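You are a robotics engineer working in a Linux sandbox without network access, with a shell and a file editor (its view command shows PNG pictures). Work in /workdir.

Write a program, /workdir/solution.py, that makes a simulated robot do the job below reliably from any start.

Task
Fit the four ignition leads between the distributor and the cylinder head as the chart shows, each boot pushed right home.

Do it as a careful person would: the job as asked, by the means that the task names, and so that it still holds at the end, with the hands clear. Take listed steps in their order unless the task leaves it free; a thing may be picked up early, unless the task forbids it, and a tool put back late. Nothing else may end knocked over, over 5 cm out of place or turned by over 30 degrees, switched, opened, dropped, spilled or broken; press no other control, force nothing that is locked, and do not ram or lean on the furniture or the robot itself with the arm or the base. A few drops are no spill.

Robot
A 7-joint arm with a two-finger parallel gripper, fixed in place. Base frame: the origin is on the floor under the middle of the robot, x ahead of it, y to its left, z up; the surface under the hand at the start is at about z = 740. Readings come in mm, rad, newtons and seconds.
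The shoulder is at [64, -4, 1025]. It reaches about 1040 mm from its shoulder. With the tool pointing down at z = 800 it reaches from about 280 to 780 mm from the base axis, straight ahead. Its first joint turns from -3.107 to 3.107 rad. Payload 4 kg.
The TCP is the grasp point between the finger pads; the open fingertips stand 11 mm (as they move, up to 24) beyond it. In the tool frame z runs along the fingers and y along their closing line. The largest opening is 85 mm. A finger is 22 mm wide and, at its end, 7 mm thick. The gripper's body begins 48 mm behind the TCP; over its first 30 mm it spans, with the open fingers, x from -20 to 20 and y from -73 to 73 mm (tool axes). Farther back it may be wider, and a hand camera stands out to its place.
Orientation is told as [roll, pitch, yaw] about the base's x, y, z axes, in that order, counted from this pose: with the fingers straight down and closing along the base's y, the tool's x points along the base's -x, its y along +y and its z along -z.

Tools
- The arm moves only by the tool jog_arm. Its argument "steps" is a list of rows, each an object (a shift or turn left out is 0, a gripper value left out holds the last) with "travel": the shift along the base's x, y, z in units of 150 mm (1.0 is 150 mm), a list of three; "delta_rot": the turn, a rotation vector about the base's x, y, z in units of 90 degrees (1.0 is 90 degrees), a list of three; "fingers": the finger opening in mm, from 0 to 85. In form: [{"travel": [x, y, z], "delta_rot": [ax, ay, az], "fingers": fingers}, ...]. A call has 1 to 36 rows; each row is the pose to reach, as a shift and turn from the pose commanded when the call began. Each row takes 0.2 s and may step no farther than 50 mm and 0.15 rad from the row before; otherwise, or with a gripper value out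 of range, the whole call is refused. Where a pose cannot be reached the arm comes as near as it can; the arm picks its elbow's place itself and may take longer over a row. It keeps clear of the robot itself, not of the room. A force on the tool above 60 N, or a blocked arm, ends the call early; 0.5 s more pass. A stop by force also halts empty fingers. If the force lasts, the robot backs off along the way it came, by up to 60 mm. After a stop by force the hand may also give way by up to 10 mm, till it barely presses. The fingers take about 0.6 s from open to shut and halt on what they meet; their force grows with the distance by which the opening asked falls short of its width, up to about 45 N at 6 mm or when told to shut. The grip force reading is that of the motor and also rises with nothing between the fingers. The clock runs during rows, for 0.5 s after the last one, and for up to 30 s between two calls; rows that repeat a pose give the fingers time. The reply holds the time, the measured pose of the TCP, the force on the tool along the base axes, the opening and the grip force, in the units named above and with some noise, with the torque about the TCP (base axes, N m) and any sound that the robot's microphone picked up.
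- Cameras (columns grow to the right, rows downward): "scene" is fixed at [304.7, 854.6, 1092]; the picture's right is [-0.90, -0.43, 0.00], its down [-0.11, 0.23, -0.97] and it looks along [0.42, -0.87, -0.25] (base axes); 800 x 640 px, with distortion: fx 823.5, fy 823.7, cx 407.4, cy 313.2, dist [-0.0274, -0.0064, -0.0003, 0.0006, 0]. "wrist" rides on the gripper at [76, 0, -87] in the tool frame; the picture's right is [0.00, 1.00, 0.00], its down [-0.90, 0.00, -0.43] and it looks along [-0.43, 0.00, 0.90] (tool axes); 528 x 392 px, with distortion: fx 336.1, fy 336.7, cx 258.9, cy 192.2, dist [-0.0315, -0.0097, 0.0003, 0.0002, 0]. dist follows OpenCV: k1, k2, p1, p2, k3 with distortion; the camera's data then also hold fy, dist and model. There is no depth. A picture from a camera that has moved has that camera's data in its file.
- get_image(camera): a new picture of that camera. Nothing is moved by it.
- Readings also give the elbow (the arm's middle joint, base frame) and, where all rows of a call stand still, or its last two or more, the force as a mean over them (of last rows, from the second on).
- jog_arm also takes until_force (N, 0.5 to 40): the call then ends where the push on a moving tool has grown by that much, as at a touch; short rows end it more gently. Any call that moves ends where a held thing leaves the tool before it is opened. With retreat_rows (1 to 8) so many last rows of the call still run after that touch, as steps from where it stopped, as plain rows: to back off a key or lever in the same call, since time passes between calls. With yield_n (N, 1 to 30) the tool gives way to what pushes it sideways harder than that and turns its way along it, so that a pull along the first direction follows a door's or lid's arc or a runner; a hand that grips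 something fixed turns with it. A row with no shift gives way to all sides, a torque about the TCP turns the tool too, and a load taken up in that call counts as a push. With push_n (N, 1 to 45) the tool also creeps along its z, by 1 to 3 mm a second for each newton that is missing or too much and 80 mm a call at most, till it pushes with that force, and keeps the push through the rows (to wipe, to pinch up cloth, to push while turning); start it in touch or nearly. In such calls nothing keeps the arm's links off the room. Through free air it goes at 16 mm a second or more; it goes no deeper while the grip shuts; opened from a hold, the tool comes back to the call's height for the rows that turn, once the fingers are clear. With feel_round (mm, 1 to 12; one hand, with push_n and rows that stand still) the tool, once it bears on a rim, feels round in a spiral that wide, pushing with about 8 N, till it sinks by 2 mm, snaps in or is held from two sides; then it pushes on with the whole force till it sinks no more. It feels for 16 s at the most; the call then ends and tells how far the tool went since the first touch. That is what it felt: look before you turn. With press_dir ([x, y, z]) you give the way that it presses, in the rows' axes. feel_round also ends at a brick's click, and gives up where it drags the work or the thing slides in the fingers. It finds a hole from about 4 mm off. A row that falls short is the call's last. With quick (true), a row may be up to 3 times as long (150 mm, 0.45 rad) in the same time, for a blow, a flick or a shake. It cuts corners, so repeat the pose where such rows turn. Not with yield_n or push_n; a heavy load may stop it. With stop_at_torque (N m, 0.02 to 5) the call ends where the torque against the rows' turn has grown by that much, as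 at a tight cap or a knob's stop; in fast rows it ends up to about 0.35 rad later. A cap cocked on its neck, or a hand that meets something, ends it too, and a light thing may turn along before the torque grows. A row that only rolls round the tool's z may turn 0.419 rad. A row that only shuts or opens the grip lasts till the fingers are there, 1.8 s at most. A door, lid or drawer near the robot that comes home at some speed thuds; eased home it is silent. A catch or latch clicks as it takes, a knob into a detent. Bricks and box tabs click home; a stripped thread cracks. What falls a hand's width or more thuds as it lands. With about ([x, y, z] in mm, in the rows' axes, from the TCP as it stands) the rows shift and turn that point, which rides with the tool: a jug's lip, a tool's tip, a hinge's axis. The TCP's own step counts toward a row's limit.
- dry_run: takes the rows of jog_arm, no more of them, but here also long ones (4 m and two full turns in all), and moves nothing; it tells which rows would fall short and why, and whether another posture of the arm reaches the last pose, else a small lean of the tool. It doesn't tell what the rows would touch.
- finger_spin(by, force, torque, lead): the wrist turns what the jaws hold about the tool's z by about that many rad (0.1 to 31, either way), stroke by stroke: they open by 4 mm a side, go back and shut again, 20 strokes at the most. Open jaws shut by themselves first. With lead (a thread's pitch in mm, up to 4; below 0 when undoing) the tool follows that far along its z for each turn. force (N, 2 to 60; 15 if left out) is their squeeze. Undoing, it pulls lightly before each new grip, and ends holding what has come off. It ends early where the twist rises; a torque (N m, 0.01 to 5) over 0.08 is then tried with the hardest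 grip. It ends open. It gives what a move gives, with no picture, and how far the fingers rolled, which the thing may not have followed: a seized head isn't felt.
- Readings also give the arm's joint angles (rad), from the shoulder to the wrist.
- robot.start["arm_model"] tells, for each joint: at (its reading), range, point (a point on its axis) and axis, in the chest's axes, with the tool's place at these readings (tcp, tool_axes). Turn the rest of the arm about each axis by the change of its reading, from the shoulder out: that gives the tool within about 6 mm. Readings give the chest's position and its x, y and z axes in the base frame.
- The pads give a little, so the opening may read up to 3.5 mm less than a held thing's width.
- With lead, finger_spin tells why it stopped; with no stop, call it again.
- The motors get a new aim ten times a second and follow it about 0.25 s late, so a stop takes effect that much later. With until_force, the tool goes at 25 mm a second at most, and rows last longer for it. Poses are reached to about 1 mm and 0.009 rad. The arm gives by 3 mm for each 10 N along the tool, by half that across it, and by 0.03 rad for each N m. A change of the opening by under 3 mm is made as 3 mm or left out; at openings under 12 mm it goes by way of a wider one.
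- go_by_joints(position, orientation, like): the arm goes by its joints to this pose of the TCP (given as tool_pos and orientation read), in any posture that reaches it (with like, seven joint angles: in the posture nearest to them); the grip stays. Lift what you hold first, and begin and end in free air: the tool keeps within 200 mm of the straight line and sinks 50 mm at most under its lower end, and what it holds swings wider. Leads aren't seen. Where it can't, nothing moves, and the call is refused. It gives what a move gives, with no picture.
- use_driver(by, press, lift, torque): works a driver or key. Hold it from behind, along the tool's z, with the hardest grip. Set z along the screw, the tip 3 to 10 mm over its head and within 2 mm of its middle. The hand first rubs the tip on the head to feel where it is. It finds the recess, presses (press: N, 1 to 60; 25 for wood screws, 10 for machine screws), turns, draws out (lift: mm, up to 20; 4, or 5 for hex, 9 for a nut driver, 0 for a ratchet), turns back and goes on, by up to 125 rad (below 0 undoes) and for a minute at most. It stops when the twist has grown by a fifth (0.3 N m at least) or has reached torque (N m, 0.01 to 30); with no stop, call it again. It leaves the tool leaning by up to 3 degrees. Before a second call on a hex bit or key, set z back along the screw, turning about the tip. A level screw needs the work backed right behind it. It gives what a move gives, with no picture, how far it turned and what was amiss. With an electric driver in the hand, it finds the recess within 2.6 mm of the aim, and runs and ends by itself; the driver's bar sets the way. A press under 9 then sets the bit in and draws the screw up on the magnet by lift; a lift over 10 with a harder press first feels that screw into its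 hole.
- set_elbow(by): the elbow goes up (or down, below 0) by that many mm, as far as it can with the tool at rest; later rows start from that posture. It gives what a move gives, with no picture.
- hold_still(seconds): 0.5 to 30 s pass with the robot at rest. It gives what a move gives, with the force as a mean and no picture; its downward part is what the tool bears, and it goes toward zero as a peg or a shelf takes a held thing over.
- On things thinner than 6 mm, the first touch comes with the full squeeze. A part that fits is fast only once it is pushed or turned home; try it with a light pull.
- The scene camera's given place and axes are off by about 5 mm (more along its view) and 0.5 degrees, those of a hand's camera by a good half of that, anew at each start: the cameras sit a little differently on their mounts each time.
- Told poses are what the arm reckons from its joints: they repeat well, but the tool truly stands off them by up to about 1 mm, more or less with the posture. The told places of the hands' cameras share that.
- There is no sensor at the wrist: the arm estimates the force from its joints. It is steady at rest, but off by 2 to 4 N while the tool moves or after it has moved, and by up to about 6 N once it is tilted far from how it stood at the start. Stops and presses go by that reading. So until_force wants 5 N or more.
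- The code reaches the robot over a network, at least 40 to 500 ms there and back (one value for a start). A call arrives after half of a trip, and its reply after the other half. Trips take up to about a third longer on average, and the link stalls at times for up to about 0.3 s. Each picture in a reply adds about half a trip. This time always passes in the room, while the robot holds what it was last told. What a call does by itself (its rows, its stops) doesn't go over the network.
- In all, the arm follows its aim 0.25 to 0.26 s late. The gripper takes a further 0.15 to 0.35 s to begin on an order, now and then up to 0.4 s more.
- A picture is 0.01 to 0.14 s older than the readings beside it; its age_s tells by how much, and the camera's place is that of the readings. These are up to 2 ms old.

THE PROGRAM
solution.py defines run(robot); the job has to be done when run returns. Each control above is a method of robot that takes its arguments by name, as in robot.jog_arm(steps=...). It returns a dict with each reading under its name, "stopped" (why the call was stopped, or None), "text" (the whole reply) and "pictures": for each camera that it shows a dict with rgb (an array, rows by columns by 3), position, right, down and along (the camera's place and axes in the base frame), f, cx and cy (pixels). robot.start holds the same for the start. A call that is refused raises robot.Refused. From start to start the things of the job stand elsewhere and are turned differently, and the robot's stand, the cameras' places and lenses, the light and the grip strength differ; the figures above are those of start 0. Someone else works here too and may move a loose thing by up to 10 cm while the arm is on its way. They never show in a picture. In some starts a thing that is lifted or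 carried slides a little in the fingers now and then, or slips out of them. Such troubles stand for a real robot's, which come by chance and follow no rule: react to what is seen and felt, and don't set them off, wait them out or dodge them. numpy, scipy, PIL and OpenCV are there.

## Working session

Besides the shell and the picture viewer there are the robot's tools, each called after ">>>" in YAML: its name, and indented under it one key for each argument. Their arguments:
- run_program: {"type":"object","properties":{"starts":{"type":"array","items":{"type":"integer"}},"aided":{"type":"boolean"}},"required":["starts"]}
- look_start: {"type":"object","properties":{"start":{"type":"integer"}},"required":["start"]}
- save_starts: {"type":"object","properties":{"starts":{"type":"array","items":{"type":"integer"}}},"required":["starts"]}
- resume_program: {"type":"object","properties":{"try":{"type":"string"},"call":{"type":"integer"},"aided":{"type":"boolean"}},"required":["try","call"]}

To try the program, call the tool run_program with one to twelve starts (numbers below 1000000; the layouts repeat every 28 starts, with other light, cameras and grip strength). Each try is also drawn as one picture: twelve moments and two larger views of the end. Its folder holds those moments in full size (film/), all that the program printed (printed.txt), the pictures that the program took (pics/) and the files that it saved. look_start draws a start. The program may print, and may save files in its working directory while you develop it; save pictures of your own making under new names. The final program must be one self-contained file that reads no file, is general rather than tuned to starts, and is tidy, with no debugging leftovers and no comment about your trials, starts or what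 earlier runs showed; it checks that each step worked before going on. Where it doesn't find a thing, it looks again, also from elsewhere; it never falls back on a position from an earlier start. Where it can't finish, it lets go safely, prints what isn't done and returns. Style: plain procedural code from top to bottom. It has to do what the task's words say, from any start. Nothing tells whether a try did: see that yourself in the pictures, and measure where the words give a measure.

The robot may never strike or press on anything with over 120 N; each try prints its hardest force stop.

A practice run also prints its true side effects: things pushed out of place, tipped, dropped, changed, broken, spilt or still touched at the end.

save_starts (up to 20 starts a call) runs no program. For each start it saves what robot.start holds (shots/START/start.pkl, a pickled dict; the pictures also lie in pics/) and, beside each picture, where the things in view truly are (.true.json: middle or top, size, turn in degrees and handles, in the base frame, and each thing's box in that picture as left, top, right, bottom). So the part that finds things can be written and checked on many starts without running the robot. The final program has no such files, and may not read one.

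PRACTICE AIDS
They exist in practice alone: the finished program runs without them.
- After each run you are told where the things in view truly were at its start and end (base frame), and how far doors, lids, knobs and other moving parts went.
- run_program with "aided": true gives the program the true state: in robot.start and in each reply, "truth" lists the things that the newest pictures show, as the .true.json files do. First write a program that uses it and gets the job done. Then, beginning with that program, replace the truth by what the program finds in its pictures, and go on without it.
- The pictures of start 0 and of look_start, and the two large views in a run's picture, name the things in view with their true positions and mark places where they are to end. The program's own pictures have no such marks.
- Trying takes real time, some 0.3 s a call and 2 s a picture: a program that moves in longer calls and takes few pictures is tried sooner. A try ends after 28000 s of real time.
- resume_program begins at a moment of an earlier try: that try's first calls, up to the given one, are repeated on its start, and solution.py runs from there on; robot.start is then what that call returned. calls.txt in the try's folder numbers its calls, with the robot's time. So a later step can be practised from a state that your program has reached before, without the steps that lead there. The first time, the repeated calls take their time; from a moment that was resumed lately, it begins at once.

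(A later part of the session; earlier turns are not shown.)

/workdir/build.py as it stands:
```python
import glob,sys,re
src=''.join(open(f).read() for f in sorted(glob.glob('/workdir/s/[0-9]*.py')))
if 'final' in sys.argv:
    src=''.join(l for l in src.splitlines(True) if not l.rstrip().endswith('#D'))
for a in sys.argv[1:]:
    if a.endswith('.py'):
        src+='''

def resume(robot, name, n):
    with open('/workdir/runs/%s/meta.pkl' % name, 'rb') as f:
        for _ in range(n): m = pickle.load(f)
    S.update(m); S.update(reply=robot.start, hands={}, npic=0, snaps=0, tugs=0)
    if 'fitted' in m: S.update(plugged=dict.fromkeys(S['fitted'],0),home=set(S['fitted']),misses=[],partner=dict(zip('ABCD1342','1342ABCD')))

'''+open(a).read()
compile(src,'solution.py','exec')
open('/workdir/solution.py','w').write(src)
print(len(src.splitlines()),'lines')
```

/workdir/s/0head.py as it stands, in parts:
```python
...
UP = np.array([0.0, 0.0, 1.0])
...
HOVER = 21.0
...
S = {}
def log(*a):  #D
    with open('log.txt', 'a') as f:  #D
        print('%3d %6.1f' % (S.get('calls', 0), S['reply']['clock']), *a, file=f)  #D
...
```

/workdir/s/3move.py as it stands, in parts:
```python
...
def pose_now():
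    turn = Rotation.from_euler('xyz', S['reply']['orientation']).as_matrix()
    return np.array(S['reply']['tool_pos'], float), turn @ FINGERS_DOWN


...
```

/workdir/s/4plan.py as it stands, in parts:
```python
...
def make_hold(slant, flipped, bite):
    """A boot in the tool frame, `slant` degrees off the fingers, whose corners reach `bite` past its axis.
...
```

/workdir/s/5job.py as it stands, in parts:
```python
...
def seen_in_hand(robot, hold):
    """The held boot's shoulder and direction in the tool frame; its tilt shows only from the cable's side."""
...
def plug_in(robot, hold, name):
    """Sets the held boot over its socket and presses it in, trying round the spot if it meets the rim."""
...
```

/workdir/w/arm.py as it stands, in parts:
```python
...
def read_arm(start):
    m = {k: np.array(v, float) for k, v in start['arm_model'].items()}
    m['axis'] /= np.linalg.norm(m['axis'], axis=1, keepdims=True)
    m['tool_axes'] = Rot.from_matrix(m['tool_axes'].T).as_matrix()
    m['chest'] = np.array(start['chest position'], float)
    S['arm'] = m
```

>>> run_program:
  starts: [248,249,250,251,272,300]

```text
start 248: the program ran to its end; ended at 1116 s after 575 calls; force stops 0; side effects: none; picture: runs/033_start248/film.png
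truly, at the start (base frame, mm): ignition lead middle [592.0, 207.0, 744.0]; ignition lead boot middle [465.0, 166.0, 747.0], turned 98.0 degrees; ignition lead boot middle [727.0, 202.0, 747.0], turned 98.0 degrees; ignition lead middle [539.0, 346.0, 744.0]; ignition lead boot middle [410.0, 310.0, 747.0], turned 95.0 degrees; ignition lead boot middle [673.0, 334.0, 747.0], turned 95.0 degrees; ignition lead middle [591.0, -193.0, 744.0]; ignition lead boot middle [458.0, -172.0, 747.0], turned 91.0 degrees; ignition lead middle [624.0, -305.0, 744.0]; ignition lead boot middle [490.0, -308.0, 747.0], turned 102.0 degrees; ignition lead boot middle [748.0, -254.0, 747.0], turned 102.0 degrees
truly, at the end (base frame, mm): ignition lead middle [597.0, 64.0, 865.0]; ignition lead boot middle [624.0, 112.0, 815.0], turned -113.0 degrees; ignition lead boot middle [523.0, 38.0, 809.0], turned -38.0 degrees; ignition lead middle [553.0, -43.0, 855.0]; ignition lead boot middle [624.0, -92.0, 815.0], turned 84.0 degrees; ignition lead boot middle [467.0, -18.0, 809.0], turned -112.0 degrees; ignition lead middle [550.0, 55.0, 870.0]; ignition lead boot middle [624.0, 44.0, 815.0], turned -167.0 degrees; ignition lead boot middle [467.0, 38.0, 809.0], turned 83.0 degrees; ignition lead middle [587.0, 7.0, 870.0]; ignition lead boot middle [523.0, -18.0, 809.0], turned 68.0 degrees; ignition lead boot middle [624.0, -24.0, 815.0], turned -128.0 degrees
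Lead A-1 is fitted.
Lead B-3 is fitted.
Lead C-4 is fitted.
Lead D-2 is fitted.

start 249: the program ran to its end; ended at 1152 s after 583 calls; force stops 0; side effects: none; picture: runs/033_start249/film.png
truly, at the start (base frame, mm): ignition lead middle [516.0, 187.0, 744.0]; ignition lead boot middle [401.0, 119.0, 747.0], turned 110.0 degrees; ignition lead boot middle [649.0, 211.0, 747.0], turned 110.0 degrees; ignition lead middle [569.0, 330.0, 744.0]; ignition lead boot middle [436.0, 319.0, 747.0], turned 84.0 degrees; ignition lead boot middle [698.0, 293.0, 747.0], turned 84.0 degrees; ignition lead middle [597.0, -175.0, 749.0]; ignition lead boot middle [463.0, -199.0, 748.0], turned 111.0 degrees; ignition lead boot middle [711.0, -108.0, 748.0], turned 108.0 degrees; ignition lead middle [608.0, -331.0, 744.0]; ignition lead boot middle [474.0, -315.0, 747.0], turned 94.0 degrees; ignition lead boot middle [737.0, -297.0, 747.0], turned 94.0 degrees
truly, at the end (base frame, mm): ignition lead middle [551.0, 92.0, 869.0]; ignition lead boot middle [523.0, 38.0, 809.0], turned 67.0 degrees; ignition lead boot middle [624.0, 112.0, 815.0], turned 169.0 degrees; ignition lead middle [554.0, -42.0, 859.0]; ignition lead boot middle [624.0, -92.0, 815.0], turned 84.0 degrees; ignition lead boot middle [467.0, -18.0, 809.0], turned -112.0 degrees; ignition lead middle [588.0, 2.0, 869.0]; ignition lead boot middle [523.0, -18.0, 809.0], turned 72.0 degrees; ignition lead boot middle [624.0, -25.0, 815.0], turned -143.0 degrees; ignition lead middle [539.0, 23.0, 865.0]; ignition lead boot middle [467.0, 38.0, 809.0], turned -37.0 degrees; ignition lead boot middle [624.0, 44.0, 815.0], turned -97.0 degrees
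Lead A-1 is fitted.
Lead B-3 is fitted.
Lead C-4 is fitted.
Lead D-2 is fitted.

start 250: the program ran to its end; ended at 1214 s after 609 calls; force stops 0; side effects: none; picture: runs/033_start250/film.png
truly, at the start (base frame, mm): ignition lead middle [601.0, 193.0, 744.0]; ignition lead boot middle [470.0, 166.0, 747.0], turned 92.0 degrees; ignition lead boot middle [734.0, 173.0, 747.0], turned 92.0 degrees; ignition lead middle [627.0, 295.0, 744.0]; ignition lead boot middle [495.0, 318.0, 747.0], turned 70.0 degrees; ignition lead boot middle [742.0, 226.0, 747.0], turned 70.0 degrees; ignition lead middle [635.0, -238.0, 744.0]; ignition lead boot middle [514.0, -180.0, 747.0], turned 75.0 degrees; ignition lead boot middle [769.0, -249.0, 747.0], turned 75.0 degrees; ignition lead middle [594.0, -384.0, 744.0]; ignition lead boot middle [461.0, -404.0, 747.0], turned 109.0 degrees; ignition lead boot middle [710.0, -317.0, 747.0], turned 109.0 degrees
truly, at the end (base frame, mm): ignition lead middle [647.0, 13.0, 863.0]; ignition lead boot middle [674.0, 62.0, 815.0], turned -121.0 degrees; ignition lead boot middle [573.0, -12.0, 809.0], turned -53.0 degrees; ignition lead middle [595.0, -109.0, 865.0]; ignition lead boot middle [674.0, -142.0, 815.0], turned 47.0 degrees; ignition lead boot middle [517.0, -68.0, 809.0], turned -127.0 degrees; ignition lead middle [600.0, 10.0, 869.0]; ignition lead boot middle [674.0, -6.0, 815.0], turned 157.0 degrees; ignition lead boot middle [517.0, -12.0, 809.0], turned 99.0 degrees; ignition lead middle [620.0, -94.0, 858.0]; ignition lead boot middle [572.0, -68.0, 809.0], turned 50.0 degrees; ignition lead boot middle [674.0, -75.0, 815.0], turned -112.0 degrees
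Lead A-1 is fitted.
Lead B-3 is fitted.
Lead C-4 is fitted.
Lead D-2 is fitted.

start 251: the program ran to its end; ended at 1167 s after 608 calls; force stops 0; side effects: none; picture: runs/033_start251/film.png
truly, at the start (base frame, mm): ignition lead middle [641.0, 93.0, 744.0]; ignition lead boot middle [526.0, 24.0, 747.0], turned 111.0 degrees; ignition lead boot middle [773.0, 117.0, 747.0], turned 111.0 degrees; ignition lead middle [637.0, 199.0, 744.0]; ignition lead boot middle [511.0, 156.0, 747.0], turned 98.0 degrees; ignition lead boot middle [772.0, 194.0, 747.0], turned 98.0 degrees; ignition lead middle [655.0, -318.0, 744.0]; ignition lead boot middle [521.0, -310.0, 747.0], turned 97.0 degrees; ignition lead boot middle [782.0, -277.0, 747.0], turned 97.0 degrees; ignition lead middle [664.0, -425.0, 744.0]; ignition lead boot middle [537.0, -380.0, 747.0], turned 81.0 degrees; ignition lead boot middle [797.0, -421.0, 747.0], turned 81.0 degrees
truly, at the end (base frame, mm): ignition lead middle [651.0, -8.0, 870.0]; ignition lead boot middle [623.0, -62.0, 809.0], turned 68.0 degrees; ignition lead boot middle [724.0, 12.0, 815.0], turned 163.0 degrees; ignition lead middle [643.0, -161.0, 870.0]; ignition lead boot middle [724.0, -192.0, 815.0], turned 40.0 degrees; ignition lead boot middle [567.0, -118.0, 809.0], turned -142.0 degrees; ignition lead middle [641.0, -76.0, 862.0]; ignition lead boot middle [567.0, -62.0, 809.0], turned -21.0 degrees; ignition lead boot middle [724.0, -56.0, 815.0], turned -118.0 degrees; ignition lead middle [661.0, -146.0, 865.0]; ignition lead boot middle [622.0, -118.0, 809.0], turned 35.0 degrees; ignition lead boot middle [724.0, -124.0, 815.0], turned -98.0 degrees
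Lead A-1 is fitted.
Lead B-3 is fitted.
Lead C-4 is fitted.
Lead D-2 is fitted.

start 272: the program ran to its end; ended at 1306 s after 696 calls; force stops 0; side effects: none; picture: runs/033_start272/film.png
truly, at the start (base frame, mm): ignition lead middle [683.0, 235.0, 755.0]; ignition lead boot middle [539.0, 221.0, 747.0], turned 89.0 degrees; ignition lead boot middle [808.0, 214.0, 748.0], turned 76.0 degrees; ignition lead middle [648.0, 402.0, 744.0]; ignition lead boot middle [519.0, 366.0, 747.0], turned 95.0 degrees; ignition lead boot middle [782.0, 390.0, 747.0], turned 95.0 degrees; ignition lead middle [658.0, -68.0, 744.0]; ignition lead boot middle [534.0, -17.0, 747.0], turned 78.0 degrees; ignition lead boot middle [792.0, -71.0, 747.0], turned 78.0 degrees; ignition lead middle [731.0, -234.0, 744.0]; ignition lead boot middle [596.0, -240.0, 747.0], turned 103.0 degrees; ignition lead boot middle [853.0, -179.0, 747.0], turned 103.0 degrees
truly, at the end (base frame, mm): ignition lead middle [635.0, 33.0, 868.0]; ignition lead boot middle [724.0, 8.0, 815.0], turned 147.0 degrees; ignition lead boot middle [567.0, 82.0, 809.0], turned -165.0 degrees; ignition lead middle [696.0, 164.0, 866.0]; ignition lead boot middle [724.0, 212.0, 815.0], turned -126.0 degrees; ignition lead boot middle [623.0, 138.0, 809.0], turned -38.0 degrees; ignition lead middle [642.0, 122.0, 862.0]; ignition lead boot middle [567.0, 138.0, 809.0], turned -7.0 degrees; ignition lead boot middle [724.0, 143.0, 815.0], turned -115.0 degrees; ignition lead middle [680.0, 101.0, 847.0]; ignition lead boot middle [623.0, 82.0, 809.0], turned 69.0 degrees; ignition lead boot middle [724.0, 76.0, 815.0], turned -87.0 degrees
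Lead A-1 is fitted.
Lead B-3 is fitted.
Lead C-4 is fitted.
Lead D-2 is fitted.

start 300: the program ran to its end; ended at 1641 s after 845 calls; force stops 1, the hardest at 60 N; side effects: none; picture: runs/033_start300/film.png
truly, at the start (base frame, mm): ignition lead middle [683.0, 235.0, 755.0]; ignition lead boot middle [539.0, 221.0, 747.0], turned 89.0 degrees; ignition lead boot middle [808.0, 214.0, 748.0], turned 76.0 degrees; ignition lead middle [648.0, 402.0, 744.0]; ignition lead boot middle [519.0, 366.0, 747.0], turned 95.0 degrees; ignition lead boot middle [782.0, 390.0, 747.0], turned 95.0 degrees; ignition lead middle [658.0, -68.0, 744.0]; ignition lead boot middle [534.0, -17.0, 747.0], turned 78.0 degrees; ignition lead middle [731.0, -234.0, 744.0]; ignition lead boot middle [596.0, -240.0, 747.0], turned 103.0 degrees; ignition lead boot middle [853.0, -179.0, 747.0], turned 103.0 degrees
truly, at the end (base frame, mm): ignition lead middle [655.0, 57.0, 868.0]; ignition lead boot middle [567.0, 82.0, 809.0], turned -98.0 degrees; ignition lead boot middle [724.0, 8.0, 815.0], turned 22.0 degrees; ignition lead middle [696.0, 164.0, 867.0]; ignition lead boot middle [724.0, 212.0, 815.0], turned -124.0 degrees; ignition lead boot middle [623.0, 138.0, 809.0], turned -38.0 degrees; ignition lead middle [643.0, 122.0, 860.0]; ignition lead boot middle [567.0, 138.0, 809.0], turned -5.0 degrees; ignition lead boot middle [724.0, 143.0, 815.0], turned -113.0 degrees; ignition lead middle [690.0, 102.0, 872.0]; ignition lead boot middle [623.0, 82.0, 809.0], turned 68.0 degrees; ignition lead boot middle [724.0, 76.0, 815.0], turned -110.0 degrees
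Lead A-1 is fitted.
Lead B-3 is fitted.
Lead C-4 is fitted.
Lead D-2 is fitted.
```

View /workdir/runs/032_start244/film.png

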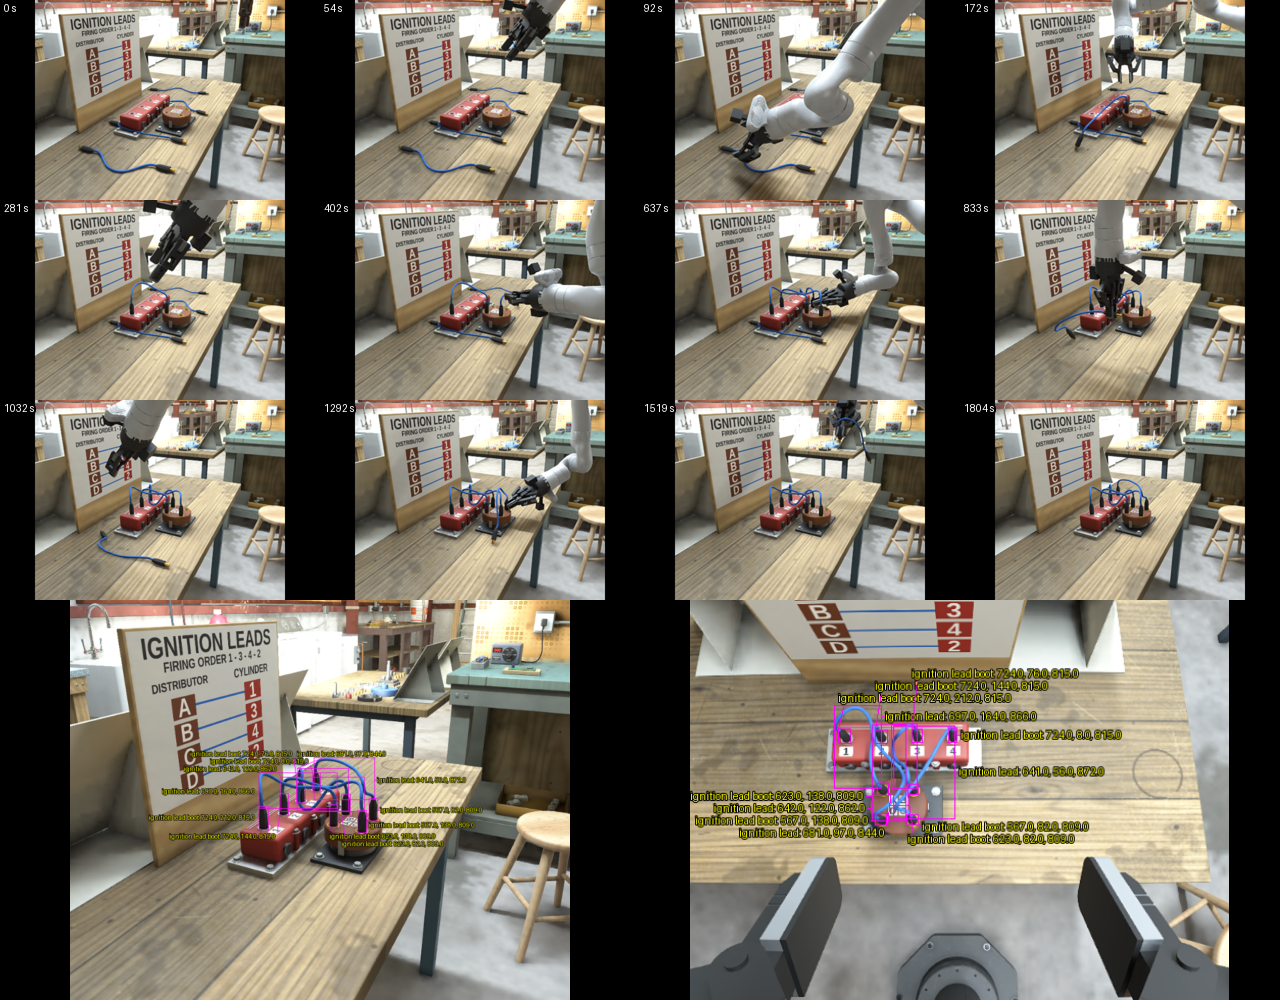

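```bash
cd /workdir && cat w/pf.py; ls runs/032_start244; ls runs/032_start244/pics | sed -n '1,4p;$p'; cat runs/032_start244/printed.txt; awk '{$1="";$2="";$3="";print}' runs/032_start244/calls.txt | sort | uniq -c
```

```text
# pf.py run:call,call : wrist pictures of a run without logs
import sys,glob,os,cv2,numpy as np
ims=[]
for a in sys.argv[1:]:
    run,cs=a.split(':'); d=glob.glob('/workdir/runs/'+run)[0]
    calls=[int(l.split()[0]) for l in open(d+'/calls.txt') if 'get_image' in l]
    fs=sorted(glob.glob(d+'/pics/*.png'),key=lambda f:int(os.path.basename(f).split('_')[0]))[2:]
    for c in cs.split(','):
        i=int(np.argmin(np.abs(np.array(calls)-int(c)))); im=cv2.resize(cv2.imread(fs[i]),(512,384)); cv2.putText(im,'%d'%calls[i],(4,16),0,.6,(0,255,255),2); ims.append(im)
while len(ims)%3: ims.append(0*ims[0])
cv2.imwrite('/workdir/w/a.png',np.vstack([np.hstack(ims[k:k+3]) for k in range(0,len(ims),3)]))
calls.txt
film
film.png
pics
printed.txt
solution.py
000_scene.json
000_scene.png
000_wrist.json
000_wrist.png
994_wrist.png
Lead A-1 is fitted.
Lead B-3 is fitted.
Lead C-4 is fitted.
Lead D-2 is fitted.
    200    get_image
    236    go_by_joints
    200    hold_still
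    322    jog_arm
```

View /workdir/runs/033_start300/film.png

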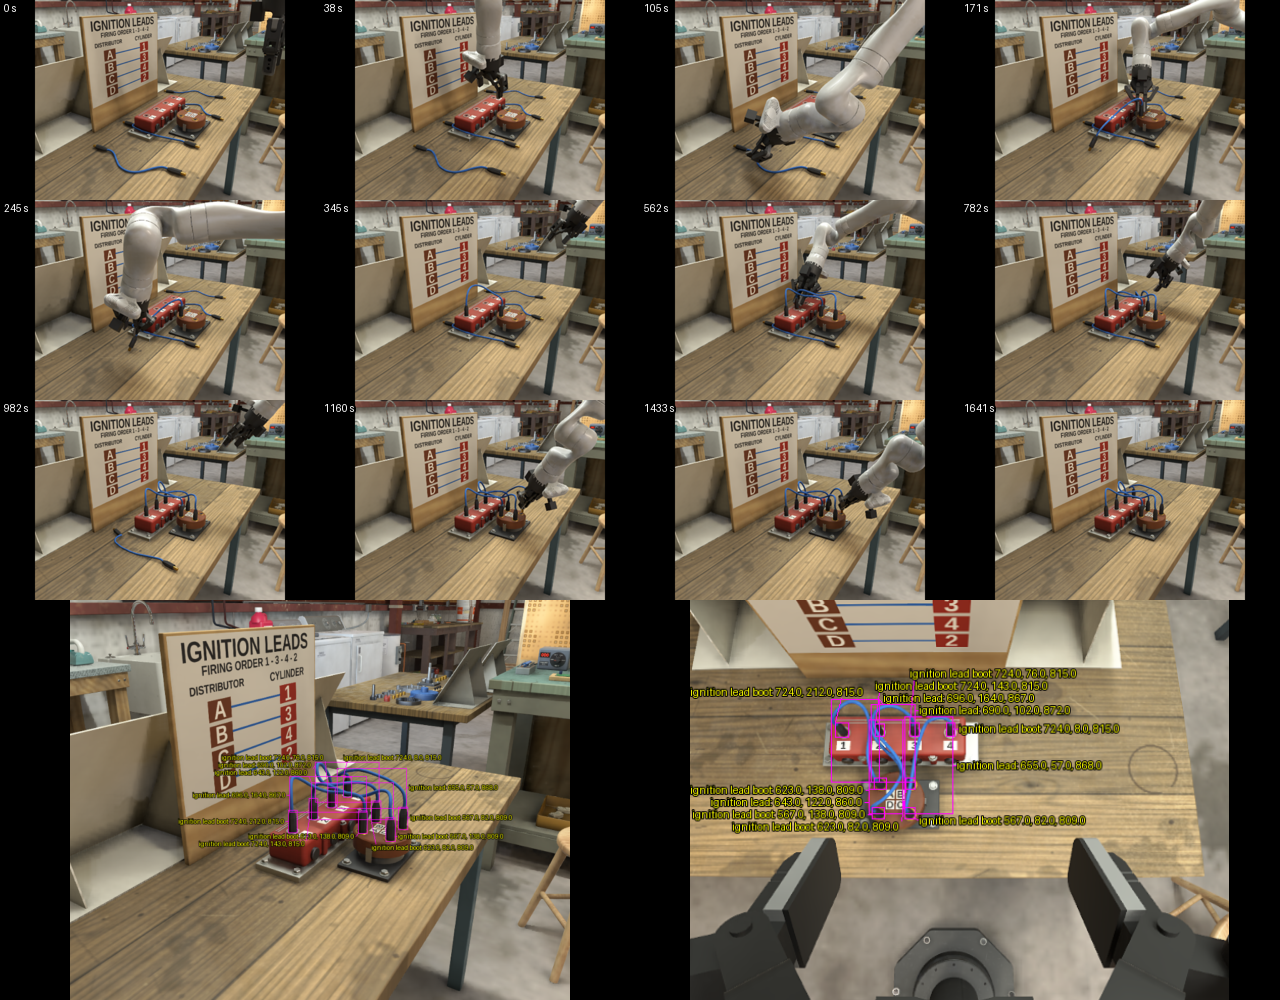

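```bash
cd /workdir && cmp solution.py solution_final_v2.py && echo same; awk '{k=substr($4,1,1); if ($4=="get_image") k="I"; if ($4=="go_by_joints") k="G"; d=$2-t; t=$2; if ($1>=465 && k!="h") printf "%s%s%s ", (k=="I"?$1:""), k, (k=="j"?sprintf("%.1f",d):"")} END{print ""}' runs/033_start300/calls.txt | fold -w 200; cat runs/033_start300/pics/000_wrist.json | head -c 600
```

```text
same
j1.3 j3.8 G j1.6 G 471I G 474I G 477I G 480I G 483I G 486I G 489I G G G 494I G G G 499I G G 503I G 506I G 509I G 512I G 515I G 518I G 521I G G G 526I G G G 531I j4.5 G j1.8 536I j1.7 j1.2 j1.3 541I j2
2.9 j14.4 j15.0 546I j1.2 j1.2 j1.1 j1.2 j1.1 j1.1 j1.2 j1.1 j1.1 j1.4 558I j1.3 j1.2 j1.1 j1.2 j1.2 j1.1 j1.1 j1.2 j1.1 j1.2 j1.4 571I j1.5 j1.2 j1.1 j1.1 j1.1 j1.2 j1.1 j1.2 j1.1 j1.4 583I j1.8 j1.2
 j1.1 j1.1 j1.2 j1.1 j1.1 j1.1 j1.4 594I j1.6 j1.1 j1.2 j1.1 j1.1 j1.2 j1.1 j1.1 j1.2 j1.3 606I j1.3 j1.2 j1.1 j1.1 j1.2 j1.1 j1.2 j1.2 j1.1 j1.3 618I j1.9 j1.1 j1.1 j1.2 j1.2 j1.1 j1.2 j1.3 j1.1 j1.4
 630I j2.3 j1.2 j1.1 j1.1 j1.3 j1.1 j1.1 j1.3 j1.1 j1.2 j1.1 j1.2 j1.2 j1.1 j1.1 j2.9 j1.2 j2.9 j1.2 j2.9 j1.2 j2.9 j1.1 j2.9 j1.4 j1.3 j1.1 j1.1 j1.2 j1.3 j1.3 j1.3 j2.3 j1.5 666I j1.2 j3.9 G j1.8 G 
673I G 676I G 679I G 682I G 685I G 688I G 691I G G G 696I G G G 701I j4.0 G j1.8 706I j1.7 j1.1 j1.5 711I j16.9 j11.7 j8.4 716I j1.2 j1.2 j1.1 j1.2 j1.1 j1.2 j1.2 j1.3 j1.1 j1.3 728I j1.4 j1.1 j1.1 j1
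.2 j1.1 j1.2 j1.1 j1.2 j1.2 j1.1 j1.1 j1.2 j1.1 j2.9 j1.1 j2.9 j1.2 j2.9 j1.4 j1.3 j1.1 j1.4 j1.5 753I j1.2 j3.8 G j1.7 G G 761I G 764I G 767I G 770I G 773I G 776I G 779I j2.8 G j1.7 784I j1.7 j1.1 j1
.5 789I j9.2 792I j1.3 j1.1 j1.2 j1.1 j1.2 j1.1 j1.2 j1.1 j1.1 j1.1 j1.2 j1.1 j1.1 j1.2 j1.1 j1.2 j3.0 j1.3 j1.3 j1.1 j1.2 j1.1 j1.1 j1.2 j1.5 819I j1.3 j3.7 G j1.8 G 826I G 829I G 832I G 835I G 838I 
G 841I G 844I G 
{"position": [256.7, 318.5, 1149.3], "right": [0.002, 1.0, 0.0008], "down": [0.9025, -0.0021, 0.4306], "along": [0.4306, -0.0001, -0.9025], "f": 336.1, "cx": 258.9, "cy": 192.2, "fy": 336.7, "dist": [-0.0315, -0.0097, 0.0003, 0.0002, 0], "model": "radial", "age_s": 0.02}
```

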